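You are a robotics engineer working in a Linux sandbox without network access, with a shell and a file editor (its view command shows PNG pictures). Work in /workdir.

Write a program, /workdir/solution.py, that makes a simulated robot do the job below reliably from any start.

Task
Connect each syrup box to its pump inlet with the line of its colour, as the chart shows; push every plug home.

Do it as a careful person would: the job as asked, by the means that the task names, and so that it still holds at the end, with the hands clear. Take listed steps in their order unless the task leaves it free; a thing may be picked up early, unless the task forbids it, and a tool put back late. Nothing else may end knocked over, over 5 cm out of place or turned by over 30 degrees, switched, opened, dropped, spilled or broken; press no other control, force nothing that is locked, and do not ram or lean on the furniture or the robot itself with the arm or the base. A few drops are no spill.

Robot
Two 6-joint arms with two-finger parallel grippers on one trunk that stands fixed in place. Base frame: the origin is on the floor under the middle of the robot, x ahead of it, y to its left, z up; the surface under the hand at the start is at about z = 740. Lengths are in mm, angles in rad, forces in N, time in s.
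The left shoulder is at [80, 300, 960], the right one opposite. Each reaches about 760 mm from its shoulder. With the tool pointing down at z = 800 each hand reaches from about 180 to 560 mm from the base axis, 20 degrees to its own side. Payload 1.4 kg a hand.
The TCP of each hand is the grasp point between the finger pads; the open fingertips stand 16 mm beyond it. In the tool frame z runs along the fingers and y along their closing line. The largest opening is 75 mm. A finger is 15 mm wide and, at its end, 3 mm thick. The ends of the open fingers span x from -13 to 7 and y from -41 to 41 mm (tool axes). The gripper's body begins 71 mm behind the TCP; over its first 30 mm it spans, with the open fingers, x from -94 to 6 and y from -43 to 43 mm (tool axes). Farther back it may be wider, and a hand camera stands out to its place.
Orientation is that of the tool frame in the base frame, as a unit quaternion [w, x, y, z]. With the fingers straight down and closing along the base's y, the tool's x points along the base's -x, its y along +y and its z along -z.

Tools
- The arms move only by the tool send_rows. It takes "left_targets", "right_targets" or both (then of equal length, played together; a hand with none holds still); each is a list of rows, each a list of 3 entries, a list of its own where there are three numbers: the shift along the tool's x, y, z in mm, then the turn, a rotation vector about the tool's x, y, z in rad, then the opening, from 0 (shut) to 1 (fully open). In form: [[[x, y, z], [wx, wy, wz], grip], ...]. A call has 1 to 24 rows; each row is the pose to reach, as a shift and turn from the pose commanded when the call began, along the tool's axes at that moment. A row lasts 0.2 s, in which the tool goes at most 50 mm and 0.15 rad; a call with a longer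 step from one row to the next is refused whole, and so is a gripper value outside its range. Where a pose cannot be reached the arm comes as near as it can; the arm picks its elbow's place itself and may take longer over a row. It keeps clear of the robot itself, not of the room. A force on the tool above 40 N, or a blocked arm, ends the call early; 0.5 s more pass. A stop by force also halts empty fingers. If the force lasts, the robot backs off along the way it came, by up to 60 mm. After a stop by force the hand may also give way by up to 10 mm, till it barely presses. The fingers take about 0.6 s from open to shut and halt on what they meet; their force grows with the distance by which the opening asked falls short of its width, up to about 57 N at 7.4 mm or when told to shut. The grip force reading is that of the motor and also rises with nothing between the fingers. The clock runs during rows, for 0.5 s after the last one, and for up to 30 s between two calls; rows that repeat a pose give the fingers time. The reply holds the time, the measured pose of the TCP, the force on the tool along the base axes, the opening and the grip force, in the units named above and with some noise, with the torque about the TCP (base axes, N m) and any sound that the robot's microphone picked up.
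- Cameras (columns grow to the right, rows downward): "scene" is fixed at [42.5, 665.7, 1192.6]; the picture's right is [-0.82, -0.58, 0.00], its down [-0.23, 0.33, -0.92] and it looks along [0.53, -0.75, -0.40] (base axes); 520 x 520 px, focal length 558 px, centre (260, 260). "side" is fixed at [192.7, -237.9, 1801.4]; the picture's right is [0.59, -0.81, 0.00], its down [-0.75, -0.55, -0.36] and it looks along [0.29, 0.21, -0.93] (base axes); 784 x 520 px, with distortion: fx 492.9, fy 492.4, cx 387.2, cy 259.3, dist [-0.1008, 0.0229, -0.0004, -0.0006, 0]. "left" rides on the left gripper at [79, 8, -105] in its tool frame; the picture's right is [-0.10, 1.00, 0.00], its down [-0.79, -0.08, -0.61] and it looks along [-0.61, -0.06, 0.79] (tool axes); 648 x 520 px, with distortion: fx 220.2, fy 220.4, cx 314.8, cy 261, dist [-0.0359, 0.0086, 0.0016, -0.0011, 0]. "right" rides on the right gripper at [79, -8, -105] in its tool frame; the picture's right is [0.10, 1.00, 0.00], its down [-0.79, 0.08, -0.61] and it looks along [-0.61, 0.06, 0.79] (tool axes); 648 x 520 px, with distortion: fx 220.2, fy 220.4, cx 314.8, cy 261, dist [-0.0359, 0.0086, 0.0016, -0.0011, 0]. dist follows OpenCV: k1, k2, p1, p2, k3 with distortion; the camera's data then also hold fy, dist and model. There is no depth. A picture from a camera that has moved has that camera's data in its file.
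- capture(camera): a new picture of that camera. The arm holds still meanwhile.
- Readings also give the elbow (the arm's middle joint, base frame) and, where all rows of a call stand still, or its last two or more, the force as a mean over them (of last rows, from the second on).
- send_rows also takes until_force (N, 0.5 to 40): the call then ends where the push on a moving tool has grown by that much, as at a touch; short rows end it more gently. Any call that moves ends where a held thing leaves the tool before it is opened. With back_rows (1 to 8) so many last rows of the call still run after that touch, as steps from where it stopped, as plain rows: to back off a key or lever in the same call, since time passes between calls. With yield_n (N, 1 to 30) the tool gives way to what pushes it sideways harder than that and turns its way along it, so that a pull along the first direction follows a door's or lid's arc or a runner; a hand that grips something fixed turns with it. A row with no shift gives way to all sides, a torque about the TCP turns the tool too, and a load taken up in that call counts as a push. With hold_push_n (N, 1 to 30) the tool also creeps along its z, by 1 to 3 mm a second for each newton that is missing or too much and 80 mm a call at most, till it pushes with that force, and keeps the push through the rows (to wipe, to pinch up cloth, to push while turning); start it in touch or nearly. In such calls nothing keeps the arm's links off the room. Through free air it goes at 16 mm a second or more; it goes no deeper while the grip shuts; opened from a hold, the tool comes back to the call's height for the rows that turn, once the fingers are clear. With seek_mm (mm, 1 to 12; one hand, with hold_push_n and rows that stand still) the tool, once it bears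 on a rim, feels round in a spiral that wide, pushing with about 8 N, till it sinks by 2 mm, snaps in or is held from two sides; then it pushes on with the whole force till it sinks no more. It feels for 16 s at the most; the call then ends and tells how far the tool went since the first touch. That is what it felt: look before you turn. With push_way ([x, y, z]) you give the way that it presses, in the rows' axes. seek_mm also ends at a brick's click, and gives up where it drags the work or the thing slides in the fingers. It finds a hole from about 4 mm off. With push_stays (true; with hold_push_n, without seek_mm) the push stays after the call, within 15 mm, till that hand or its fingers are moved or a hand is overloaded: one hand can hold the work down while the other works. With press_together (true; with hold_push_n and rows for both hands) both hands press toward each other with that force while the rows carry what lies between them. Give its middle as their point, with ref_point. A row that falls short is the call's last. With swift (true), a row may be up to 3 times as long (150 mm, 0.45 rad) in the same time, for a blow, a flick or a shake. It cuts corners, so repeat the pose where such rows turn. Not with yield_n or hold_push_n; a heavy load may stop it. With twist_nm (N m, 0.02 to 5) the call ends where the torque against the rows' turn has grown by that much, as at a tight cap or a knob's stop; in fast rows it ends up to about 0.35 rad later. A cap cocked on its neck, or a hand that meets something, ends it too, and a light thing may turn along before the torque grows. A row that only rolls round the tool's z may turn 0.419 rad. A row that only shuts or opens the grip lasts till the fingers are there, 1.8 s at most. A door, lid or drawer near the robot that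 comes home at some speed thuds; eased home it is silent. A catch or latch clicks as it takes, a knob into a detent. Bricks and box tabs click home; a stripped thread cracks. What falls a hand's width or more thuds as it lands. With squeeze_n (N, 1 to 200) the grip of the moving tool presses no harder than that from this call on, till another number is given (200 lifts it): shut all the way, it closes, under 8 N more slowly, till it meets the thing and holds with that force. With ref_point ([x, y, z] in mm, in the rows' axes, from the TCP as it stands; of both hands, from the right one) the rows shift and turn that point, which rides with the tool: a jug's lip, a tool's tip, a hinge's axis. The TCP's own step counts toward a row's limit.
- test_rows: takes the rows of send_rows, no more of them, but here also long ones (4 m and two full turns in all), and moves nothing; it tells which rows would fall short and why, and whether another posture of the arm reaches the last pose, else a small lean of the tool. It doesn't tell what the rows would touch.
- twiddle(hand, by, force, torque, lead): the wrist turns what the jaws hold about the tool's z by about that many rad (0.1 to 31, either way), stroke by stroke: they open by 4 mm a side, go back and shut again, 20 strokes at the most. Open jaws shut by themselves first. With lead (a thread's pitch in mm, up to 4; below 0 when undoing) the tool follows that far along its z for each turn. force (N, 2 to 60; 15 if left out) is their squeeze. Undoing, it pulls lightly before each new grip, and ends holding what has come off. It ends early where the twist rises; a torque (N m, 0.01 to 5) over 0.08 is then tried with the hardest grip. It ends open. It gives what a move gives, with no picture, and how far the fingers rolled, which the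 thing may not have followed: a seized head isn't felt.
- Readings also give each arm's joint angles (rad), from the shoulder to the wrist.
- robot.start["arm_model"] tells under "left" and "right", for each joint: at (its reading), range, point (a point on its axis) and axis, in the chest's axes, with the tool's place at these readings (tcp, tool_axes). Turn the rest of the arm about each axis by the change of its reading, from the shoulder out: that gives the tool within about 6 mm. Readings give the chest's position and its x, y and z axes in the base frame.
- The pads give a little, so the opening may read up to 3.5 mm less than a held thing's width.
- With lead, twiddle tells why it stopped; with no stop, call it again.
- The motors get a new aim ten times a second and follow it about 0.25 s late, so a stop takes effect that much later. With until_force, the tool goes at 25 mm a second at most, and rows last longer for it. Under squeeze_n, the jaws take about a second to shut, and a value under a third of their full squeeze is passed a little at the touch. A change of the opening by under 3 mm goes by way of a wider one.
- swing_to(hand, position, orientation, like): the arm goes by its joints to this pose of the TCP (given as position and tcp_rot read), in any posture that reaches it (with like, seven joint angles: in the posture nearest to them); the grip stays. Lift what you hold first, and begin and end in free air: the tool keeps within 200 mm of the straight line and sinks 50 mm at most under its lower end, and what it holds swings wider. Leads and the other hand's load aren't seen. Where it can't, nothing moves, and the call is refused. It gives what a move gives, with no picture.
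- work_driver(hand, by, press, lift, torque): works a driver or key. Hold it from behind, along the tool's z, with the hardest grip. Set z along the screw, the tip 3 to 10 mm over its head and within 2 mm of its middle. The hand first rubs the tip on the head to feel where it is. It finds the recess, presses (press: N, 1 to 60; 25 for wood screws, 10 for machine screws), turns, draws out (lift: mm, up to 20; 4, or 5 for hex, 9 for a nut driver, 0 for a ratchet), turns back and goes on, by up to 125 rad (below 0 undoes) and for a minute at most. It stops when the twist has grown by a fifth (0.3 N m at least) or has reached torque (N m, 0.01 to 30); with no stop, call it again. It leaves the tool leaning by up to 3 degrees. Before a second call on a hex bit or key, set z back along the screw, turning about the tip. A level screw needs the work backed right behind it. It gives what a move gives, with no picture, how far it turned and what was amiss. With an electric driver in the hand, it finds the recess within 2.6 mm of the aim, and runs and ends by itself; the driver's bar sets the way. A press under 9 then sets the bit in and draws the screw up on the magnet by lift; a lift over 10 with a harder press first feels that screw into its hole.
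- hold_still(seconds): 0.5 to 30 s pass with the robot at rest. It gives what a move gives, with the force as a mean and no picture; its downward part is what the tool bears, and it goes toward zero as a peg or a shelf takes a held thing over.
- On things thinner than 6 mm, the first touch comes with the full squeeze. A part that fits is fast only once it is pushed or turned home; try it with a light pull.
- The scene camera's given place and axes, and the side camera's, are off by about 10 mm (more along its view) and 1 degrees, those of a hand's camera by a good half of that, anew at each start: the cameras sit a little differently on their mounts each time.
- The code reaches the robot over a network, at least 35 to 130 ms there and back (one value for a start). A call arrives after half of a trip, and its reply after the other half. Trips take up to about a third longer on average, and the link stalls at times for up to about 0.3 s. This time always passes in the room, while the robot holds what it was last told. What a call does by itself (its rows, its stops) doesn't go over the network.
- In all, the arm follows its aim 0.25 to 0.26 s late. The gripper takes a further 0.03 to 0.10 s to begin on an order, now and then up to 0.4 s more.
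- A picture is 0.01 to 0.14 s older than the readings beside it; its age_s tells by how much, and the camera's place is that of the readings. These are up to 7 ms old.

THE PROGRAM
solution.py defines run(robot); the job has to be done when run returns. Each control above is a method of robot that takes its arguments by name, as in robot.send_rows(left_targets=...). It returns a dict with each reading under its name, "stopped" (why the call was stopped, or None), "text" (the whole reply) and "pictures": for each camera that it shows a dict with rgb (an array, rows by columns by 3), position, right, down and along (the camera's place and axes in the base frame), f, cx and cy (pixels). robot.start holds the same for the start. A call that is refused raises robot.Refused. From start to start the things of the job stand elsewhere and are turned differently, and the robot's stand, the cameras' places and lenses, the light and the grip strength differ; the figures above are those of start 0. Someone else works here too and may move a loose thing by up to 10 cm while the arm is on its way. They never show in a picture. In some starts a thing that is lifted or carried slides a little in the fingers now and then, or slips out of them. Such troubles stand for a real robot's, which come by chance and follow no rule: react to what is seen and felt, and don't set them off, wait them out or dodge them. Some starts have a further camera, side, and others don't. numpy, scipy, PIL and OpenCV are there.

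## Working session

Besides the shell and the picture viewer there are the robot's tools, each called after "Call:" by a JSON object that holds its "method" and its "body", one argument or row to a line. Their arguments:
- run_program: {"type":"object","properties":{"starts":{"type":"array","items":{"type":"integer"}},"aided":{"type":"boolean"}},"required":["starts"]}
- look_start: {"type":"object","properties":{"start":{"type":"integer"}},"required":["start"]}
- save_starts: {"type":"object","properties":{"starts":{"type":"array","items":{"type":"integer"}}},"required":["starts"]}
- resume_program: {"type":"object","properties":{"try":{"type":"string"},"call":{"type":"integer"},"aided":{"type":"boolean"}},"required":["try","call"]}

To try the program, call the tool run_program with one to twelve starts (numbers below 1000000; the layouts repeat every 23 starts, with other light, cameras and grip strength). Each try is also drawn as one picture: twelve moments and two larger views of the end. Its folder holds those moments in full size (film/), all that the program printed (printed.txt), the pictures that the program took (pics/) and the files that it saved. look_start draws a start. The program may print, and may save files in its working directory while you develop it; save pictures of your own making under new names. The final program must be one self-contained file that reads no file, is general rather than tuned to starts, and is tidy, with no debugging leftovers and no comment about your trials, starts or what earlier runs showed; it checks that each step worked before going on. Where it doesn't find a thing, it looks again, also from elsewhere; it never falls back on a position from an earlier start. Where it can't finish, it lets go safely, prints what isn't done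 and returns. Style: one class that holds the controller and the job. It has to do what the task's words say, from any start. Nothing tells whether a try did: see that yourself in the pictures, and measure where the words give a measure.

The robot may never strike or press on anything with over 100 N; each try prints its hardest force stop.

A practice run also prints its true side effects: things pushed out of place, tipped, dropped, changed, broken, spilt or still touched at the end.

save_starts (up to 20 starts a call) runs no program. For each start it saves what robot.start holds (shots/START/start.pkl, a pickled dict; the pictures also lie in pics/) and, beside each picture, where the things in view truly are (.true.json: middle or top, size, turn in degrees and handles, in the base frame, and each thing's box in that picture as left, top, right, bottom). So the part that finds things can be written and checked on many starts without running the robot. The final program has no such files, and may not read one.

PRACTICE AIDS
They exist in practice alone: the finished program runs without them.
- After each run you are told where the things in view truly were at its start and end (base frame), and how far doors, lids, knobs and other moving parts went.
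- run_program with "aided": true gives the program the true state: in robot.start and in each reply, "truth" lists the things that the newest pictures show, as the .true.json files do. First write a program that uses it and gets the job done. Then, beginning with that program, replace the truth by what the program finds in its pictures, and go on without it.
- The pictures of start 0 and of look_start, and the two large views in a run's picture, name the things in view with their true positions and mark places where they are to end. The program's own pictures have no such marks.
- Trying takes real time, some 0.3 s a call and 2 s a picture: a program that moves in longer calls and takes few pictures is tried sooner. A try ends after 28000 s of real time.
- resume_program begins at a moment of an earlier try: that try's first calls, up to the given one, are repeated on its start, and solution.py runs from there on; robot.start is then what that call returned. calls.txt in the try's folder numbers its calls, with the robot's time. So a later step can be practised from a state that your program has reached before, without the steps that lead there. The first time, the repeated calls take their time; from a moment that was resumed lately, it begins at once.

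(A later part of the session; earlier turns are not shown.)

```bash
cd /workdir && cat parts/3plugs.py; cat dev.py; cat e9.py; cat mk.sh; cat sm.py; cat lg.sh; cat ed.py
```

```text
    # ------------------------------------------------------------------- plugs

    def barrel_outline(self, view, centre, axis):
        """Points of a barrel's silhouette, with the directions along and out of it."""
        sight = view.eye - centre
        ahead = sight @ axis
        up = self.unit(sight - ahead * axis)
        aside = np.cross(axis, up)
        graze = np.arccos(min(BARREL_RADIUS / max(sight @ up, 1e-6), 1.0))
        angles = (np.arange(40) - 19.5) * np.pi / 20
        spokes = np.outer(np.cos(angles), up) + np.outer(np.sin(angles), aside)
        facing = np.abs(angles) < graze
        rows = []
        for end in (1, -1):
            lid_shown = end * ahead > BARREL_END
            for spoke in spokes[facing != lid_shown]:
                rows.append([end * BARREL_END * axis + BARREL_RADIUS * spoke,
                             np.cross(axis, spoke), spoke + end * axis])
        for side in (1, -1):
            spoke = np.cos(graze) * up + side * np.sin(graze) * aside
            for along in np.linspace(2 - BARREL_END, BARREL_END - 2, 9):
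                rows.append([along * axis + BARREL_RADIUS * spoke, axis, spoke])
        points, along, outward = np.transpose(rows, (1, 0, 2))
        return centre + points, along, outward

    def barrel_shown(self, view, centre, axis, points):
        """Which outline points neither the fingers nor the plug's thin ends cover."""
        position, turn = view.tool
        free = self.in_sight(view, points, view.hand)
        free |= (points - position) @ turn[:, 0] > TIP[0] + 1
        rays = self.unit(points - view.eye)
        toward = np.sign((view.eye - centre) @ axis)
        for along in (17, 21, 25, 29):
            spot = centre + toward * along * axis - view.eye
            free &= np.linalg.norm(np.cross(rays, spot), axis=1) > 6.2
        return free

    def fit_plug(self, view, colour, centre, axis, doubt):
        """Fits a plug's barrel to a picture, from a guess.

        doubt tells how far the guess may be off: along the axis, aside and upward,
        then in heading and in pitch. The result's fit is the share of the outline seen.
        """
        aside = self.unit(np.cross(Z, axis))
        frame = np.array([axis, aside, np.cross(axis, aside)])
        change, stiffness = np.zeros(5), np.diag(np.array(doubt, float) ** -2)
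        plug = Record(colour=colour, centre=centre, axis=axis)
        for reach in (6, 5, 4, 3, 2, 1.5, 1.5):
            points, along, outward = self.barrel_outline(view, plug.centre, plug.axis)
            found, normals, sure = self.find_edges(view, colour, points, along, outward, reach)
            shown = self.barrel_shown(view, plug.centre, plug.axis, points)
            misfit, rates = self.misfit(view, points, found, normals)
            rates = rates @ frame.T
            table = np.c_[rates, rates[:, 1:] * ((points - plug.centre) @ plug.axis)[:, None]]
            table[:, 3:] -= rates[:, :1] * ((points - plug.centre) @ frame[1:].T)
            weighted = table.T * (sure & shown) / (1 + (2 * misfit / reach) ** 2) ** 2 / 0.4 ** 2
            change -= np.linalg.solve(weighted @ table + stiffness,
                                      weighted @ misfit + stiffness @ change)
            plug.centre = centre + change[:3] @ frame
            plug.axis = self.unit(axis + change[3:] @ frame[1:])
        plug.fit = np.sum(sure & shown & (np.abs(misfit) < 0.7)) / max(shown.sum(), 20)
        return plug

    def plug_at(self, view, port):
        """The best fit of a plug that sticks in a port, home or not."""
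        centre, axis = self.seat(port)
        return max((self.fit_plug(view, port.colour, centre - out * axis, axis,
                                  (4, 1.5, 1, 0.04, 0.04)) for out in (2, 10)),
                   key=lambda plug: plug.fit)

    def map_table(self, view):
        """Notes where each colour lies on the table, and what of the table is in sight."""
        solids = []
        for name in self.found:
            foot, axes = self.front(name)
            corners = np.array(list(itertools.product((0, 1), (-0.5, 0.5), (0.19, 1))))
            solids.append(foot + corners * SIZES[name] @ axes.T)
        view.blocked = np.maximum(view.hidden, self.cover(view, solids))
        view.loose = {colour: view.maps[colour] * (1 - view.blocked) for colour in COLOURS}

    def plug_scores(self, view, colour, centres, headings):
        """How like a lying plug the picture is at each centre and heading, up to about 1."""
        axes = np.c_[np.cos(headings), np.sin(headings), 0 * headings]
        sight = self.unit(view.eye - centres.mean(axis=0))
        across = self.unit(np.cross(axes, sight))

        def seen(image, alongs, asides):
            offsets = (np.reshape(alongs, (-1, 1, 1, 1)) * axes
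                       + np.reshape(asides, (-1, 1, 1)) * across)
            return self.sample(image, self.project(view, centres[:, None, None, None] + offsets))

        own = view.loose[colour]
        barrel = seen(own, (-12, -6, 0, 6, 12), (-6, 0, 6)).mean(axis=(1, 2))
        flanks = seen(own, (-12, -4, 4, 12), (-12.5, 12.5)).mean(axis=(1, 2))
        necks = seen(own, (-26, -21, 21, 26), (-8, 8)).mean(axis=(1, 2))
        bare = sum(seen(own, (19 * end, 23 * end, 27 * end), 0).min(axis=(1, 2)) for end in (1, -1))
        hose = seen(own, (-34, -41, -48, -55), (-3, 0, 3)).max(axis=2).mean(axis=1)
        beyond = seen(own, (28, 34, 41, 48), (-3, 0, 3)).max(axis=2).mean(axis=1)
        nozzle, ferrule = (seen(view.maps["grey"], (20 * end, 25 * end), 0).mean(axis=(1, 2))
                           for end in (1, -1))
        return (0.7 * (barrel - flanks) - 0.2 * (necks + bare) + 0.22 * (hose - beyond)
                + 0.08 * np.tanh((nozzle - ferrule) / 40))

    def find_plugs(self, view, colour):
        """The plugs of a colour that lie on the table in a picture."""
        grid = GRID + BARREL_RADIUS * Z
        mask = self.sample(view.loose[colour], self.project(view, grid))
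        thick = cv2.GaussianBlur(mask, (0, 0), 7 / GRID_STEP)
        peaks = (thick == cv2.dilate(thick, np.ones((13, 13)))) & (thick > 0.42)
        plugs = []
        for centre in grid[peaks][np.argsort(-thick[peaks])[:12]]:
            headings = np.arange(0, 360, 10) * DEG
            for step in (3.0, 1.0):
                centres = centre + step * np.mgrid[-2:3, -2:3, 0:1].reshape(3, -1).T
                scores = self.plug_scores(view, colour, centres, headings)
                i, j = np.unravel_index(scores.argmax(), scores.shape)
                centre, headings = centres[i], headings[j] + np.arange(-8, 9, 2) * DEG
            if scores.max() > 0.45:
                plug = self.fit_plug(view, colour, centre, self.level(headings[4]),
                                     (3, 3, 0.3, 0.06, 0.01))
                plug.quality = scores.max() + plug.fit / 2
                plug.distance = np.linalg.norm(centre - view.eye)
                plugs.append(plug)
        return plugs



# ======================= development harness =======================
import pickle, time, traceback
np.set_printoptions(precision=2, suppress=True, linewidth=220)
_LOG = open("log.txt", "w")
def log(*a):
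    print(*a, file=_LOG, flush=True)
class Rec:
    def __init__(s, robot):
        s.r = robot; s.start = robot.start; s.Refused = robot.Refused; s.n = 0; s.truth = robot.start.get("truth"); s.job = None
        s.f = open("calls.pkl", "wb"); pickle.dump(robot.start, s.f)
    def __getattr__(s, k):
        fn = getattr(s.r, k)
        def g(**kw):
            try: r = fn(**kw)
            except s.Refused as e:
                log("REFUSED", k, e); raise
            s.n += 1
            if r.get("truth"): s.truth = r["truth"]
            if r.get("stopped"): log("#%d STOPPED" % s.n, r["stopped"])
            for line in r["text"].split("\n"):
                if not line.startswith(("clock", "left_", "right_", "chest", "taken", "left joints", "right joints", "truth", "stops so far", "stopped in")): log("#%d   ~" % s.n, line[:200])
            d = {a: b for a, b in r.items() if a not in ("pictures", "text", "left", "right", "scene", "side")}
            if k == "capture":
                p = dict(r["pictures"][kw["camera"]]); p["rgb"] = cv2.imencode(".png", p["rgb"])[1]; d["pic"] = p
                d["job"] = pickle.dumps({a: b for a, b in vars(s.job).items() if a not in ("robot", "views", "ground") and not callable(b)})
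            pickle.dump((s.n, k, kw, d), s.f); s.f.flush()
            return r
        return g
def restore(robot, run, n):
    import glob
    f = open(glob.glob('/workdir/runs/%s/calls.pkl' % run)[0], 'rb'); start = pickle.load(f)
    while True:
        m, k, kw, d = pickle.load(f)
        if m == n: break
    r = Rec(robot); r.start = start; r.n = n
    r.f = open("calls.pkl", "wb"); pickle.dump(start, r.f)
    j = r.job = SyrupLines(r); vars(j).update(pickle.loads(d['job']))
    return r, j
def tr(r, name):
    return [(t['centre'], t.get('yaw'), t.get('tilt')) for t in (r.truth or []) if t['name'].startswith(name)]
def G(g):
    return g and "%s lean%d sk%d o%d %s %.1f" % (g.style, round(g.lean / DEG), round(g.skew / DEG), g.opening, "direct" if g.direct else "relay", g.cost)
def H(j, arm):
    P, R = j.pose(arm); h = arm.held; c = P + R @ (h.centre + 2 * h.axis); a = R @ h.axis
    o = "held %s %.1f" % (h.centre, np.degrees(np.arctan2(h.axis[2], -h.axis[0])))
    T = tr(j.robot, h.colour + " plug")
    if T:
        t = min(T, key=lambda t: np.linalg.norm(t[0] - c)); o += " true-est %s yaw %s/%.1f tilt %s/%.1f" % (t[0] - c, t[1], np.degrees(np.arctan2(a[1], a[0])), t[2], np.degrees(np.arccos(a[2])))
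    return o
def run(robot):
    global TIME_LIMIT
    TIME_LIMIT=1100
    r=Rec(robot); j=r.job=SyrupLines(r)
    try: j.run()
    except Exception: log(traceback.format_exc())
    log('END',j.reading['clock'],[(p.colour,p.front) for p in j.ports if not p.done])
#!/bin/bash
cd /workdir; cat parts/*.py dev.py $1 > solution.py; python3 -m py_compile solution.py
import sys,re,glob
def nums(s): return [float(x) for x in re.findall(r'-?\d+\.?\d*(?:e[-+]\d+)?',s)]
def summ(run,full=True):
    out=[];cur=''
    for l in open(run+'/log.txt'):
        t=l.split()
        if not t or t[0]=='?': continue
        if t[0]=='HANDLE':
            out.append(cur); cur='%s %s>%s %s'%(t[1],t[3][:3],'P' if t[4]=='pump' else 'B',re.sub(r"[',()]|eft|ight|lean0 |sk0 |direct |o33 ",'',' '.join(t[5:])))
        elif t[0]=='look_for': cur+=' L' if 'array' in l else ' L-none(%s)'%t[1]
        elif t[0]=='clasp': cur+=' w%s%s'%(t[-1],'' if ' -3.0 [' in l else '^')
        elif t[0]=='hoses': cur+=' h'+t[1]
        elif t[0]=='present':
            m=re.search(r'tilt (\d+)/([\d.]+)',l); cur+=' |P%s%s'%(t[1],'' if t[2]=='True' else '(unseen)')+(' t%s'%m[1] if m and abs(int(m[1])-90)>3 else '')
        elif t[0]=='hold':
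            n=nums(l)
            if abs(n[1])>5 or abs(n[3])>3 or abs(n[4])>2.5: cur+=' H(%d,%d,%d)'%(n[1],n[3],n[4])
        elif t[0].startswith('[['): pass
        elif t[0]=='gap': cur+='' if t[3]=='True' else ' unseen%s'%t[2]
        elif t[0]=='peck': cur+=' .'; dmax=0
        elif t[0]=='F':
            n=nums(l)
            if n[0]<0: cur+=' pull%d'%n[1]; continue
            cur=re.sub(r'\.[-\d!]*$','.%d%s'%(round(n[1]),'!' if t[-1]=='True' else ''),cur)
        elif t[0]=='set_down': cur+=' SD%s'%t[1]+str([int(x) for x in nums(l)[1:]]).replace(' ','')
        elif 'snap' in l: pass
        elif t[0]=='DONE': cur+=' OK'
        elif 'STOPPED' in l: cur=re.sub(r'( \.[-\d]*)?$',lambda m:' <%s>'%' '.join(t[2:])[:14]+(m[1] or ''),cur,count=1)
        elif '~' in l: cur=re.sub(r'( \.[-\d]*)?$',lambda m:' <%s>'%' '.join(t)[:60]+(m[1] or ''),cur,count=1)
        else: cur+=' '+' '.join(t)[:200]
    out.append(cur); return out
if __name__=='__main__':
  for pat in sys.argv[1:]:
    for run in sorted(glob.glob('runs/'+pat)):
        L=[l for l in summ(run) if l]; easy=lambda l: re.search(r'L( h[\d.]+)? w[\d.^]+ \|P\d+( \.\d+)? \.\d+! OK$',l)
        print('\n==',run,end=' '); print(''.join(' '+l.split()[1] if easy(l) else '\n'+l+' ;' for l in L))
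#!/bin/bash
# lg.sh run from-pattern lines
grep -v "^   ?" runs/$1/log.txt | grep -m1 -A$3 -- "$2" | sed -E 's/ +/ /g; s/\[ /[/g; s/ False$//; s/np.float64//g; s/stopped in (row [0-9]+).*blocked.*/\1/' | cut -c1-200 | awk '/^ F|^#/{printf "%s",$0; next} {printf "\n%s",$0}'; echo
def sub(p,*pairs):
    p='/workdir/parts/'+p; s=open(p).read()
    for a,b in zip(pairs[::2],pairs[1::2]):
        if isinstance(a,tuple):
            i=s.index(a[0]); k=s.index(a[1],i) if a[1] else len(s); s=s[:i]+b+s[k:]
        else:
            assert s.count(a)==1,(s.count(a),a); s=s.replace(a,b)
    open(p,'w').write(s)
```

```bash
cd /workdir && python3 sm.py '016*'
```

```text
== runs/016_start11  blu>P
63 gre>P l 1 40 lean10 0.3 L w16.5 |P73 astray [-5. 1. 3.] .21! OK ;
96 yel>P r 1 40 0.0 L w16.2 |P104 <stopped in row> .12! OK ;
125 ora>P l 1 40 0.0 L w16.5 |P133 <stopped in row> .12! OK ; red>P
183 gre>B r 1 40 0.0 L w16.5 |P191 astray [-5. -1. 9.] <stopped in row> <stopped in row> <stopped in row> <stopped in row> .9 pull5 INSERT FAILED 217 ;
222 gre>B push_home at 0.8125 [-4.28 1.34 -2.46] <stopped in row> <stopped in row> <stopped in row> ;
246 gre>B push_home at 0.8541666666666666 [-0.83 0.28 -1.72] <stopped in row> TUG 264 yellow [452.05 299.18 749.01] [406. 96. 740.] [-120.45 -68.2 -0. ] right width 4.1 missed red pump [np.float64(0.0), np.float64(0.0)] missed blue pump [np.float64(0.0)] missed orange pump [np.float64(0.08333333333333333), np.float64(0.0)] missed green pump [np.float64(0.0)] ;
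276 yel>B l 1 40 0.0 L w16.6 |P284 astray [-20. -5. -4.] astray [-5. 1. 0.] <stopped in row> .13! OK missed red pump [np.float64(0.0), np.float64(0.0)] missed yellow pump [np.float64(0.0), np.float64(0.08333333333333333)] missed blue pump [np.float64(0.0)] missed orange pump [np.float64(0.0), np.float64(0.0)] missed green pump [np.float64(0.0)] ;
307 red>B l 1 40 sk-26 o39 0.9 L w16.4 |P315 astray [-5. -1. 1.] <stopped in row> .12! OK missed yellow pump [np.float64(0.0), np.float64(0.0625)] ;
337 blu>P l -1 25 relay 4.0 L PICK FAILED ;
345 ora>P l -1 40 relay 4.3 PICK FAILED TUG 351 yellow [ 477.82 -139.25 749.03] [338. -96. 740.] [-61.51 20.65 -0. ] left width 8.9 ;
363 ora>B r 1 40 lean20 sk26 o39 1.5 L w16.4 |P371 astray [-7. -3. 4.] <stopped in row> .-1 <stopped in row> .1 <stopped in row> .0 <stopped in row> .0 .3 <stopped in row> .3 <stopped in row> .0 . <stopped in row> .0 <stopped in row> .1 <stopped in row> .0 INSERT FAILED 444 SD444[406,-360,749,-75,16] ;
453 ora>B r 1 40 sk13 o35 0.4 L L w16.3 |P463 <stopped in row> .0 . <stopped in row> <stopped in row> <stopped in row> .10! OK ;
494 blu>B r 1 40 0.0 L L L-none(500) PICK FAILED ;
505 blu>P r -1 25 relay 4.0 L PICK FAILED missed orange orange [np.float64(0.020833333333333332)] missed green green [np.float64(0.0)] ;
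515 blu>B r 1 40 2.0 L-none(517) PICK FAILED missed orange orange [np.float64(0.08333333333333333)] missed green green [np.float64(0.0)] ;
522 ora>P r -1 40 relay 4.3 PICK FAILED ;
530 gre>P r 1 40 lean20 0.7 L-none(532) PICK FAILED ;
537 red>P r -1 40 lean-10 relay 4.6 L L L-none(543) PICK FAILED TUG 548 blue [406.59 119.98 748.95] [332. 16. 740.] [-55.25 -56.74 -0. ] left TUG 555 yellow [ 482.46 -149.69 748.95] [ 330. -124. 740.] [-53.26 11.61 -0. ] left width 7.7 TUG 567 yellow [ 479.58 -150.23 748.98] [ 278. -110. 740.] [-1.26 13.69 -0. ] left width 4.2 ;
579 red>P l 1 40 lean-10 0.3 <stopped in row> PICK FAILED ;
587 blu>P l 1 40 lean20 sk26 o39 1.5 L-none(589) PICK FAILED ;
594 ora>P l 1 40 0.0 PICK FAILED ;
600 blu>B r 1 40 sk13 o35 0.4 L-none(602) PICK FAILED ;
607 gre>B push_home ;
613 gre>B push_home ;
619 gre>B push_home ;
625 gre>B push_home ;
631 gre>B push_home <stopped in row> ;
638 blu>P l 1 40 sk26 o39 2.9 PICK FAILED ;
644 ora>P r 1 40 0.0 <stopped in row> PICK FAILED ;
652 blu>P l 1 40 0.0 PICK FAILED ;
658 yel>P r -1 40 relay 4.3 L-none(660) PICK FAILED TUG 665 orange [ 498.66 -383.72 749.04] [ 390. -314. 740.] [-111.16 37.71 -0. ] right width 0.0 END 1120.9 [('red', 'pump'), ('yellow', 'pump'), ('blue', 'blue'), ('blue', 'pump'), ('orange', 'orange'), ('orange', 'pump'), ('green', 'green'), ('green', 'pump')] ;

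== runs/016_start12 
32 blu>B r 1 40 0.0 L w16.4 |P40 . <stopped in row> <stopped in row> <stopped in row> <stopped in row> .9 pull7 INSERT FAILED 67 ;
72 blu>B push_home at 0.8958333333333334 [ 0.19 0.11 -2.37] <stopped in row> ;
90 yel>P r 1 40 lean10 0.3 L w16.1 |P99 <stopped in row> .13! OK ; blu>P
156 gre>P r 1 40 0.0 L w16.2 |P165 <stopped in row> .13! OK ;
186 ora>P l 1 40 0.0 L w16.7 |P194 astray [-4. -1. 3.] .17! OK ;
216 red>P r 1 40 lean-10 0.3 L h11.0 w16.7^ |P224 astray [-14. -4. -4.] .2 <stopped in row> .12! OK ;
252 yel>B l 1 40 lean-20 o26 1.2 L w16.5 |P260 astray [-1. -1. 8.] astray [-2. -1. 5.] .3 <stopped in row> .13! OK ;
289 red>B l 1 40 lean-10 0.3 L w16.2 |P297 H(0,-3,0) astray [-9. -3. 5.] . <stopped in row> <stopped in row> <stopped in row> <stopped in row> .7 pull6 INSERT FAILED 324 ;
329 red>B push_home at 0.8958333333333334 [-2.26 -0.81 -1.36] <stopped in row> ;
347 ora>B r 1 40 0.0 L w16.5 |P355 astray [-4. 1. 3.] <stopped in row> <stopped in row> <stopped in row> <stopped in row> .7 pull5 INSERT FAILED 381 ;
386 ora>B push_home at 0.9166666666666666 [-1.69 0.81 -1.9 ] <stopped in row> <stopped in row> <stopped in row> ;
411 ora>B push_home at 0.875 [-1.03 0.47 -1.64] <stopped in row> ;
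429 gre>B r 1 40 0.0 L w16.5 |P437 <stopped in row> .12! OK END 643.7 [] ;

== runs/016_start13 
33 blu>B r 1 40 0.0 L w16.0 |P41 <stopped in row> <stopped in row> <stopped in row> <stopped in row> .9 pull7 INSERT FAILED 66 ;
71 blu>B push_home at 0.6666666666666666 [-1.44 0.31 -1.62] <stopped in row> ;
89 blu>P l 1 40 sk-13 o35 0.4 L w16.3 |P97 astray [-16. -6. 1.] <stopped in row> .14! OK ; ora>P
148 yel>P r 1 40 lean20 0.7 L w16.5 |P157 astray [-5. -1. 0.] <stopped in row> .15! OK ;
179 gre>P l 1 40 0.0 L w16.3 |P189 astray [-1. -1. 10.] astray [-4. -4. 6.] astray [-3. -2. 8.] astray [-6. -0. 4.] astray [-4. -1. 3.] .3 . .13! OK ; red>P
249 gre>B r 1 40 0.0 L w16.5 |P257 <stopped in row> .12! OK ;
278 red>B l 1 40 sk-13 o35 0.4 L w16.4 |P286 astray [-5. -6. 9.] <stopped in row> .3 .2 .8 <stopped in row> <stopped in row> <stopped in row> .11 pull-23 |P331 astray [-14. -7. 5.] astray [-12. -4. 2.] . <stopped in row> <stopped in row> <stopped in row> <stopped in row> .8 pull7 INSERT FAILED 359 ;
364 red>B push_home at 0.8958333333333334 [-0.72 -0.58 -2.09] ;
381 ora>B r 1 40 sk26 o39 0.9 L <#385 ~ the right forearm leant on something, up to 6 N> <#386 ~ the right forearm leant on something, up to 9 N> w16.3 <#387 ~ the right forearm leant on something, up to 6 N> |P389 astray [-12. 2. -2.] <stopped in row> .2 <stopped in row> .0 <stopped in row> .0 <stopped in row> .0 .2 astray [-9. -1. 9.] <stopped in row> <stopped in row> <stopped in row> <stopped in row> .8 pull7 INSERT FAILED 451 ;
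456 ora>B push_home at 0.8541666666666666 [-1.96 0.44 -1.55] <stopped in row> ;
473 yel>B l 1 25 sk-26 o39 relay 3.9 L w16.8 SD479[394,260,749,90,16] ;
488 yel>B l 1 40 sk-26 o39 0.9 L L L PICK FAILED ;
499 yel>B l 1 -5 relay 3.6 L L L PICK FAILED TUG 510 yellow [379.18 243.03 748.9 ] [404. 172. 740.] [ -1.43 -65.62 -0. ] left width 4.1 ;
521 yel>B l -1 25 relay 4.0 L h10.0 w4.1^ PICK FAILED ;
533 yel>B l 1 -5 sk-13 o35 relay 4.0 L w17.2 SD539[374,260,749,90,17] ;
548 yel>B l 1 40 sk-13 o35 2.4 L w16.6 |P556 astray [-12. -7. 0.] <stopped in row> <stopped in row> .13! OK END 840.4 [] ;

== runs/016_start17 
33 blu>P l 1 40 0.0 L w15.8 |P41 astray [-8. -2. 7.] .3 <stopped in row> <stopped in row> .12! OK ;
73 blu>B r 1 40 lean-10 0.3 L w16.4 |P81 astray [-9. 3. 6.] . <stopped in row> .12! OK ;
104 gre>P l 1 40 0.0 L w16.8 |P112 astray [-1. 3. 7.] astray [-4. 1. 5.] astray [-3. -0. 5.] .20! OK ;
137 yel>P r 1 40 lean10 0.3 L w16.5 |P146 astray [-11. -2. 5.] .19! OK ;
169 ora>P l 1 40 0.0 L w16.6 |P177 astray [-8. 9. 1.] <stopped in row> .12! OK ;
199 red>P r 1 40 0.0 L w16.9 |P208 astray [-4. 1. 5.] astray [-2. 1. 3.] astray [-4. 3. 5.] INSERT FAILED 215 SD215[430,-280,749,-75,16] ;
224 yel>B l 1 40 lean-10 0.3 L w16.5 |P232 <stopped in row> <stopped in row> <stopped in row> <stopped in row> .11 pull10 INSERT FAILED 258 ;
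263 yel>B push_home at 0.8541666666666666 [ 0.33 -0.44 -1.45] <stopped in row> <stopped in row> <stopped in row> ;
287 yel>B push_home at 0.8333333333333334 [ 1.93 -0.61 -1.48] ;
304 red>B l 1 40 0.0 L w16.4 |P312 <stopped in row> .12! OK ;
333 red>P l 1 40 0.0 L h10.0 w3.6^ PICK FAILED ;
346 gre>B r 1 40 0.0 L w16.5 |P354 astray [-15. -4. -3.] .4 <stopped in row> <stopped in row> <stopped in row> <stopped in row> .7 pull6 INSERT FAILED 387 ;
392 gre>B push_home at 0.875 [-2.76 0.5 -1.11] <stopped in row> <stopped in row> <stopped in row> <stopped in row> ;
418 gre>B push_home at 0.8958333333333334 [-1.73 1.29 -1.22] <stopped in row> <stopped in row> <stopped in row> <stopped in row> ;
444 gre>B push_home at 0.9166666666666666 [-1.07 0.53 -0.91] <stopped in row> ;
462 red>P l 1 40 0.0 L h10.0 not lowered [-13.65 -8. 6.66] PICK FAILED ;
472 ora>B r -1 25 relay 4.0 L w16.8 SD478[450,-240,749,-90,16] ;
487 ora>B r 1 40 sk26 o39 0.9 L w16.7 |P495 .2 .3 .2 <stopped in row> .12! OK ;
534 red>P l 1 40 2.0 L h10.0 w0.0^ PICK FAILED TUG 547 red [376.21 -99.84 748.82] [382. -50. 740.] [42.18 68.48 0. ] left width 4.0 ;
559 red>P l 1 40 0.0 L h10.0 w16.9^ |P568 astray [-21. -22. -3.] astray [-16. -8. -1.] <stopped in row> <stopped in row> .13! OK END 873.9 [] ;

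== runs/016_start18 
33 blu>P l 1 40 sk-26 o39 0.9 L w16.1 |P41 <stopped in row> .13! OK ; ora>P
91 yel>P r 1 40 lean10 0.3 L w16.4 |P99 astray [-17. 7. 6.] <stopped in row> .13! OK ;
122 red>P r 1 40 0.0 L w16.7 |P131 astray [-9. 3. 6.] .4 .4 <stopped in row> .13! OK ;
164 gre>P l 1 40 0.0 L w16.5 |P173 astray [-6. 0. 4.] astray [-6. -2. 3.] .18! OK ;
197 ora>B r 1 40 0.0 L w16.4 |P205 <stopped in row> .0 .3 <stopped in row> <stopped in row> <stopped in row> <stopped in row> <stopped in row> <stopped in row> .10 pull9 INSERT FAILED 246 ;
251 ora>B push_home at 0.875 [-0.2 0.43 -2.13] <stopped in row> <stopped in row> <stopped in row> <stopped in row> ;
277 ora>B push_home at 0.875 [ 0.1 0.35 -2.07] <stopped in row> <stopped in row> <stopped in row> ;
301 ora>B push_home at 0.8958333333333334 [-0.39 0.59 -1.48] <stopped in row> <stopped in row> <stopped in row> <stopped in row> ;
327 yel>B l 1 40 lean-20 0.7 L w16.4 |P335 astray [-16. -10. -8.] astray [-14. -2. -2.] <stopped in row> <stopped in row> <stopped in row> .8 pull7 INSERT FAILED 361 ;
366 yel>B push_home at 0.9166666666666666 [-0.93 0.3 -0.6 ] <stopped in row> <stopped in row> <stopped in row> <stopped in row> ;
392 yel>B push_home at 0.8958333333333334 [-5.08 0.49 0.62] <stopped in row> ;
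409 gre>B r 1 40 0.0 L w16.5 |P417 astray [-13. -7. -0.] <stopped in row> <stopped in row> <stopped in row> <stopped in row> .9 pull7 INSERT FAILED 443 ;
448 gre>B push_home at 0.7916666666666666 [ 0.13 0.3 -2.41] <stopped in row> <stopped in row> <stopped in row> <stopped in row> ;
474 gre>B push_home at 0.7916666666666666 [ 0.01 0.7 -1.87] <stopped in row> <stopped in row> ;
498 red>B r 1 25 relay 3.5 L h10.0 w16.3^ SD505[305,100,749,60,16] ;
514 red>B l 1 40 sk-26 o39 0.9 L w16.1 |P522 astray [-16. -7. -3.] astray [-13. -5. -0.] <stopped in row> <stopped in row> <stopped in row> <stopped in row> <stopped in row> .7 pull6 INSERT FAILED 551 ;
556 red>B push_home at 0.8958333333333334 [-1.07 -2.2 -1.16] <stopped in row> <stopped in row> <stopped in row> <stopped in row> ;
582 red>B push_home at 0.8958333333333334 [-1.65 -1.96 -0.95] <stopped in row> <stopped in row> <stopped in row> ;
606 blu>B r 1 40 sk26 o39 0.9 L w16.5 |P614 astray [-11. 9. 1.] <stopped in row> <stopped in row> <stopped in row> <stopped in row> <stopped in row> .8 pull7 INSERT FAILED 642 ;
647 blu>B push_home at 0.7083333333333334 [-0.9 0.79 -2.24] <stopped in row> <stopped in row> ;
670 blu>B push_home at 0.6875 [ 1.94 0.46 -1.84] END 911.5 [('orange', 'orange')] ;

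== runs/016_start20 
32 blu>P l 1 40 0.0 L w16.4 |P40 <stopped in row> .13! OK ;
61 blu>B r 1 40 sk13 o35 0.4 L w16.5 |P69 astray [-4. 3. 8.] astray [-5. -1. 3.] .18! OK ;
92 yel>P r 1 40 lean10 0.3 L w16.2 |P101 astray [-3. -0. 16.] astray [-10. 2. 5.] astray [-4. 1. 4.] .3 .3 .3 .3 .3 astray [-4. 1. 3.] astray [-5. -2. -1.] .3 <stopped in row> .15! OK ;
163 gre>P l 1 40 0.0 L w16.6 |P171 astray [-4. 7. 2.] astray [-12. 3. -2.] astray [-4. -2. 5.] astray [-6. 1. 0.] .18! OK ;
196 ora>P l 1 40 0.0 L w16.4 |P204 astray [-10. 5. 0.] .2 .19! OK ;
231 red>P r 1 40 0.0 L w16.5 |P240 astray [-11. 1. 6.] astray [-7. 2. 2.] astray [-2. 1. 6.] .19! OK ;
264 red>B l 1 40 0.0 L w16.6 |P272 <stopped in row> .13! OK ;
293 gre>B r 1 40 0.0 L w16.4 |P301 astray [-5. -1. 3.] <stopped in row> <stopped in row> <stopped in row> <stopped in row> .9 pull7 INSERT FAILED 328 ;
333 gre>B push_home at 0.8958333333333334 [-0.92 0.34 -1.76] <stopped in row> <stopped in row> ;
355 yel>B l 1 10 relay 3.3 L h10.0 w16.7^ SD361[481,300,749,90,16] ;
370 yel>B l 1 40 sk-13 o35 0.4 L w16.3 |P378 astray [-16. 1. -5.] <stopped in row> <stopped in row> <stopped in row> <stopped in row> <stopped in row> .9 pull9 INSERT FAILED 407 ;
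412 yel>B push_home at 0.8958333333333334 [-2.05 -0.22 -0.76] <stopped in row> <stopped in row> <stopped in row> ;
436 ora>B r 1 40 sk26 o39 0.9 L h23.0 w16.1 |P444 astray [-19. -0. -7.] astray [-7. -1. -1.] astray [-6. -1. 0.] H(0,0,4) .3 .3 <stopped in row> <stopped in row> <stopped in row> <stopped in row> .7 pull5 <#484 ~ right hand out of reach, approached as far as the arm> INSERT FAILED 487 ;
492 ora>B push_home at 0.875 [-5.38 1.53 -2.69] <stopped in row> <stopped in row> <stopped in row> END 726.5 [] ;

== runs/016_start21 
33 blu>P l 1 40 0.0 L w16.4 |P41 <stopped in row> <stopped in row> <stopped in row> .13! OK ;
67 blu>B r 1 40 lean-10 0.3 L w16.4 |P75 astray [-15. 4. 5.] <stopped in row> .20! OK ; ora>P
127 yel>P r 1 40 lean20 sk13 o35 1.1 L h20.0 w16.3 |P135 <stopped in row> .13! OK ;
158 gre>P l 1 40 0.0 L w16.2 |P167 astray [0. 3. 5.] astray [-4. -2. 3.] .3 .22! OK ; red>P
226 yel>B l 1 40 sk-13 o35 0.4 L w16.6 |P234 astray [-8. 6. 1.] <stopped in row> <stopped in row> <stopped in row> <stopped in row> .6 pull-6 |P260 astray [-9. -0. 11.] astray [-5. 1. 3.] <stopped in row> <stopped in row> .12! OK ;
287 ora>B r 1 40 0.0 L w16.5 |P295 astray [-5. -2. 2.] .3 .3 <stopped in row> <stopped in row> <stopped in row> <stopped in row> .9 pull8 INSERT FAILED 333 ;
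338 ora>B push_home at 0.9375 [-2.28 0.13 -0.91] <stopped in row> ;
356 gre>B r 1 40 0.0 L w16.2 |P364 astray [-5. -1. 3.] .3 .2 .4 <stopped in row> <stopped in row> .12! OK ;
405 red>B l 1 40 lean20 sk-26 o39 1.5 L w16.6 |P413 astray [-11. -3. 6.] <stopped in row> <stopped in row> <stopped in row> <stopped in row> <stopped in row> <stopped in row> .9 pull8 INSERT FAILED 444 ;
449 red>B push_home at 0.9166666666666666 [-2.52 -1.51 -2.09] <stopped in row> END 670.6 [] ;

== runs/016_start22 
33 blu>P l 1 40 0.0 L w16.4 |P41 <stopped in row> .13! OK ; blu>B gre>P
127 yel>P r 1 40 lean20 sk13 o35 1.1 L w16.5 |P136 astray [-9. -4. -1.] astray [-12. -2. -3.] astray [-5. 2. 7.] astray [-5. 0. 4.] astray [-5. 1. 3.] .20! OK ;
163 red>P l 1 40 0.0 L w16.3 |P173 astray [-13. -0. -3.] <stopped in row> .12! OK ;
195 ora>P l 1 40 0.0 L h14.0 w0.0^ PICK FAILED ;
207 ora>P l 1 40 0.0 L w16.2 |P215 <stopped in row> <stopped in row> <stopped in row> <stopped in row> .8 pull7 INSERT FAILED 241 ;
246 ora>P push_home at 0.8541666666666666 [-6.67 0.61 0.73] ;
263 yel>B l 1 40 lean-20 sk-13 o35 1.1 L w16.7 |P271 <stopped in row> <stopped in row> <stopped in row> <stopped in row> <stopped in row> .11! OK ;
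303 red>B l 1 40 lean10 0.3 L w16.3 |P312 <stopped in row> .12! OK ;
333 ora>B r 1 40 sk13 o35 0.4 L not lowered [ -7.3 -9.18 -21.96] PICK FAILED ;
342 gre>B l 1 25 relay 3.5 L w16.8 SD349[346,-20,749,-60,16] ;
358 ora>B r 1 40 sk26 o39 2.9 L not lowered [ -5.75 -4.16 -18.29] PICK FAILED ;
367 gre>B l 1 25 relay 3.5 L w16.7 SD374[366,-40,749,-60,16] ;
383 gre>B r 1 40 sk26 o39 0.9 L w16.6 |P391 astray [-12. -9. -12.] astray [-12. -2. -9.] astray [-14. -0. -5.] astray [-8. -0. -3.] astray [-7. -0. -2.] astray [-6. -1. -2.] INSERT FAILED 400 SD400[366,-80,749,-60,16] ;
409 gre>B r 1 40 0.0 L w16.4 |P417 astray [-18. -11. -16.] astray [-16. -4. -10.] astray [-13. -0. -4.] astray [-7. -1. -3.] astray [-7. -0. -2.] astray [-6. 1. -2.] INSERT FAILED 426 SD426[366,-100,749,-45,16] ;
435 gre>B r 1 40 0.0 L not lowered [ -3.89 7.01 -17.3 ] PICK FAILED TUG 444 orange [ 398.51 -227.49 748.88] [ 398. -178. 740.] [-32.97 68.89 -0. ] left width 3.9 ;
457 ora>B r 1 40 0.0 L L L not lowered [ -2.26 -2.64 -18.05] PICK FAILED ;
470 ora>B r 1 40 2.0 L not lowered [ -5.3 3.29 -20.61] PICK FAILED ;
479 gre>B r 1 40 0.0 L h15.0 not lowered [ -5.31 -3. -18.53] PICK FAILED ;
488 ora>B r 1 25 relay 3.0 L not lowered [-11.34 -0.94 -21.8 ] PICK FAILED ;
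497 gre>B r 1 40 2.0 L h16.0 not lowered [ -8.73 -1.88 -21.29] PICK FAILED ;
506 gre>B r 1 40 2.0 <#507 ~ right hand out of reach, approached as far as the arm> PICK FAILED ;
513 ora>B r 1 10 relay 3.3 L w16.8 SD519[386,-180,749,-45,16] ;
528 ora>B r 1 40 0.0 L w16.5 |P536 <stopped in row> .14! OK TUG 558 green [ 319.51 -139.84 748.84] [ 284. -104. 740.] [12.01 48.97 0. ] left width 3.7 ;
570 gre>B r 1 40 0.0 L w16.5 |P578 . <stopped in row> .12! OK END 933.5 [] ;

== runs/016_start23  blu>P
61 blu>B r 1 40 0.0 L w16.7 |P69 <stopped in row> <stopped in row> <stopped in row> <stopped in row> .10 pull9 INSERT FAILED 94 ;
99 blu>B push_home at 0.8541666666666666 [-1.46 0.55 -1.63] <stopped in row> ;
117 yel>P r 1 40 0.0 L w16.4 |P126 <stopped in row> .13! OK ;
147 ora>P l 1 40 lean-20 0.7 L w16.1 |P155 H(0,-6,0) astray [-4. 8. 1.] astray [-4. 0. 5.] .3 .19! OK ;
184 red>P r 1 40 0.0 L w16.3 |P193 . .17! OK ;
215 yel>B l 1 40 0.0 L h10.0 w16.3^ |P223 astray [-8. 7. 1.] <stopped in row> .15! OK ;
245 gre>B r 1 40 lean20 0.7 L w16.5 |P253 H(0,-6,-1) <stopped in row> <stopped in row> .15! OK ;
279 ora>B r 1 40 0.0 L w16.1 |P287 <stopped in row> .12! OK ;
308 gre>P r 1 40 0.0 L h10.0 w3.6^ PICK FAILED ;
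321 gre>P r 1 40 lean-10 0.3 L h19.0 w3.3 PICK FAILED ;
333 red>B l 1 40 lean10 sk-26 o39 1.2 L w16.3 |P341 astray [-15. -3. -3.] <stopped in row> <stopped in row> <stopped in row> .13 pull12 INSERT FAILED 366 ;
371 red>B push_home at 0.9583333333333334 [-0.35 0.62 -1.33] ;
388 gre>P r 1 40 2.0 L h12.0 w3.8^ PICK FAILED ;
401 gre>P r 1 25 relay 3.0 L-none(403) PICK FAILED ;
408 gre>P l 1 25 relay 3.5 L h10.0 w3.4^ PICK FAILED ;
425 gre>P r 1 10 lean-10 relay 3.6 L h10.0 w4.5^ PICK FAILED ;
442 gre>P r 1 40 lean20 sk13 o35 1.1 L-none(445) PICK FAILED TUG 462 green [450. 52. 740.] [424. -18. 740.] [-61.79 -65.62 0. ] left width 0.0 TUG 481 green [452. 52. 740.] [402. -74. 740.] [-59.44 -65.06 0. ] left width 4.5 ;
493 gre>P r 1 40 0.0 L-none(496) PICK FAILED ;
501 gre>P r 1 40 2.0 L-none(503) PICK FAILED TUG 508 green [347.26 24.36 748.85] [358. -40. 740.] [ 76.43 -68.42 0. ] left width 4.6 ;
520 gre>P r 1 40 0.0 L w16.2 |P528 astray [-19. -4. -6.] astray [-9. 2. -1.] astray [-8. 2. 0.] astray [-7. 2. 1.] H(0,0,4) .4 .4 astray [-6. 2. 1.] astray [-7. 1. -0.] astray [-7. 1. -0.] H(0,0,4) <stopped in row> <stopped in row> <stopped in row> .0 pull-7 |P574 INSERT FAILED 575 SD575[412,-100,749,90,16] ;
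584 gre>P r 1 40 0.0 L w16.4 |P592 astray [-7. 1. -0.] H(0,0,4) <stopped in row> <stopped in row> <stopped in row> .2 pull-9 |P617 astray [-8. 2. -0.] astray [-8. 1. -0.] astray [-6. 1. 1.] .7 <stopped in row> <stopped in row> <stopped in row> .4 pull-2 |P650 astray [-9. 4. -0.] astray [-9. 3. 0.] astray [-8. 1. -0.] <stopped in row> <stopped in row> <stopped in row> .3 pull-7 |P676 astray [-7. 2. 0.] astray [-6. 2. 1.] astray [-6. 2. 1.] <stopped in row> <stopped in row> <stopped in row> .4 pull-5 |P703 astray [-8. 3. 0.] astray [-8. 2. 1.] astray [-7. 2. -0.] .9 <stopped in row> <stopped in row> <stopped in row> .5 pull-2 |P737 H(-6,3,0) INSERT FAILED 738 SD738[472,-100,749,45,16] ;
747 gre>P r 1 40 0.0 L w16.8 |P755 astray [-7. 2. 0.] astray [-6. 2. 1.] H(0,0,3) .4 <stopped in row> <stopped in row> <stopped in row> .2 pull-7 |P787 astray [-8. 2. -0.] astray [-7. 2. 1.] astray [-7. 2. 1.] H(0,0,3) <stopped in row> <stopped in row> <stopped in row> .2 pull-5 |P813 INSERT FAILED 814 SD814[472,-100,749,30,16] END 1157.1 [('green', 'pump')] ;

== runs/016_start26  blu>P yel>P
98 red>P r 1 40 0.0 L w16.5 |P107 . .17! OK ; ora>P
158 gre>B r 1 40 lean10 0.3 L w16.2 |P166 <stopped in row> <stopped in row> <stopped in row> <stopped in row> .14! OK ;
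195 gre>P r 1 40 0.0 L h13.0 w0.0^ PICK FAILED ;
208 gre>P r 1 40 2.0 L w16.3 |P216 astray [-7. -1. -0.] <stopped in row> <stopped in row> <stopped in row> .14! OK ;
243 blu>B r 1 40 0.0 L h17.0 w16.3 |P251 .3 <stopped in row> .12! OK ;
278 yel>B l 1 40 lean-20 o26 1.2 L w16.5 |P286 astray [-5. 6. 4.] H(0,0,-3) . .3 <stopped in row> <stopped in row> .10 pull7 INSERT FAILED 316 ;
321 yel>B push_home at 0.8958333333333334 [-7.19 -0.05 -0.83] <stopped in row> <stopped in row> <stopped in row> ;
346 yel>B push_home at 0.9583333333333334 [-5.93 -0.43 -0.44] <stopped in row> <stopped in row> <stopped in row> ;
371 yel>B push_home at 0.9166666666666666 [-2.09 -0.78 -1.21] <stopped in row> <stopped in row> ;
393 ora>B r 1 40 lean10 0.3 L-none(395) PICK FAILED ;
400 red>B r 1 25 relay 3.5 L w16.3 SD407[399,120,749,75,16] ;
416 red>B l 1 40 0.0 L w16.4 |P424 astray [-14. -4. -0.] .4 <stopped in row> <stopped in row> <stopped in row> <stopped in row> <stopped in row> <stopped in row> .50! OK ;
467 ora>B r 1 40 2.0 L h10.0 w15.9^ |P475 H(0,7,-5) . .2 .2 .3 .2 .2 .3 .3 .3 <stopped in row> <stopped in row> <stopped in row> <stopped in row> .3 pull2 INSERT FAILED 552 ;
557 ora>B push_home at 0.8541666666666666 [-10.43 1.2 -2.7 ] ;
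568 ora>B push_home at 0.8541666666666666 [-13.45 1.59 -3.35] <stopped in row> <stopped in row> <stopped in row> ;
593 ora>B push_home at 0.875 [-5.26 0.79 -2.64] <stopped in row> <stopped in row> <stopped in row> ;
618 ora>B push_home at 0.875 [-2.51 0.59 -1.76] <stopped in row> END 894.4 [] ;

== runs/016_start27 
33 blu>P l 1 40 sk-26 o39 0.9 L w16.2 |P41 . <stopped in row> .13! OK ;
63 blu>B r 1 40 0.0 L w16.1 |P71 astray [-9. 4. 6.] <stopped in row> .13! OK ; yel>P
124 red>P r 1 40 0.0 L w16.3 |P133 . .17! OK ;
155 gre>P l 1 40 sk-13 o35 0.4 L w16.8 |P164 astray [-14. -4. 7.] .19! OK ;
188 ora>P l 1 40 lean-10 sk-13 o35 0.8 L w16.5 |P196 astray [-12. -4. 5.] .17! OK ;
218 ora>B r 1 40 sk26 o39 0.9 L w16.2 |P226 <stopped in row> <stopped in row> <stopped in row> <stopped in row> .6 pull5 INSERT FAILED 251 ;
256 ora>B push_home at 0.9166666666666666 [-2.28 0.53 -1.32] <stopped in row> ;
274 gre>B r 1 40 0.0 L w16.3 |P282 <stopped in row> <stopped in row> <stopped in row> <stopped in row> .13! OK TUG 312 yellow [441.58 154.27 748.95] [412. 90. 740.] [-104.54 -63.09 -0. ] right width 0.1 ;
323 yel>B l 1 40 lean-20 sk-13 o35 1.1 L L w16.8 |P333 H(0,5,0) astray [-9. -4. -5.] .3 .2 <stopped in row> <stopped in row> <stopped in row> <stopped in row> .7 pull6 INSERT FAILED 370 ;
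375 yel>B push_home at 0.8958333333333334 [-8.8 -1.13 -1.21] <stopped in row> <stopped in row> <stopped in row> <stopped in row> ;
401 yel>B push_home at 0.9375 [-1.02 -0.66 -1.86] <stopped in row> <stopped in row> <stopped in row> <stopped in row> ;
427 yel>B push_home at 0.9791666666666666 [-2.62 -0.29 -1.01] <stopped in row> <stopped in row> <stopped in row> <stopped in row> ;
453 red>B r 1 25 relay 3.5 L-none(456) PICK FAILED ;
461 red>B r 1 40 relay 3.8 L L-none(466) PICK FAILED TUG 471 red [326.39 62.18 748.89] [322. -8. 740.] [ 34.94 -69.31 0. ] left width 0.0 ;
482 red>B r 1 10 relay 3.8 L-none(485) PICK FAILED ;
490 red>B l -1 25 relay 4.0 L w16.1 SD496[365,160,749,75,16] ;
505 red>B r 1 25 relay 3.5 L h18.0 w16.6 SD512[365,160,749,75,16] ;
521 red>B l 1 40 lean10 sk-26 o39 1.2 L w16.6 |P529 .4 <stopped in row> .15! OK END 798.4 [('yellow', 'yellow')] ;

== runs/016_start33 
32 blu>P r 1 40 0.0 L w16.8 |P41 astray [-5. 0. 3.] H(-2,-6,2) . . .4 .3 .4 .4 .3 .3 .3 .3 .3 .3 INSERT FAILED 105 SD105[302,140,749,75,16] ;
114 blu>B r 1 40 0.0 L w16.1 |P122 . .3 <stopped in row> <stopped in row> <stopped in row> <stopped in row> .10! OK ;
157 blu>P r 1 40 0.0 L w16.8 |P166 astray [-6. 2. 2.] astray [-5. 1. 3.] .20! OK ; yel>P
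224 ora>P l 1 40 sk-13 o35 0.4 L w16.6 |P232 astray [-17. -4. 2.] .16! OK ;
254 red>P r 1 40 0.0 L w16.5 |P262 astray [-5. -1. 1.] .19! OK ;
285 gre>P r 1 40 0.0 L w16.6 |P294 .3 <stopped in row> .15! OK ;
321 ora>B r 1 40 0.0 L w16.7 |P329 .3 <stopped in row> .13! OK ;
356 gre>B r 1 40 0.0 L w16.5 |P364 .18! OK TUG 385 yellow [465.58 232.63 748.92] [448. 186. 740.] [-127.82 -64.48 -0. ] right width 4.2 ;
398 yel>B r 1 40 0.0 L h21.0 w16.4 |P407 . .7 pull0 INSERT FAILED 422 ;
428 yel>B push_home at 0.875 [-6.83 -2.01 -2.73] <stopped in row> ;
448 yel>B push_home at 0.9166666666666666 [-7.91 -1.51 -0.67] ;
465 red>B l 1 40 lean10 sk-26 o39 1.2 L w16.4 |P473 astray [-12. -6. -0.] astray [-6. -3. 1.] .4 .3 .3 .2 . <stopped in row> <stopped in row> .10! OK END 759.0 [] ;
```

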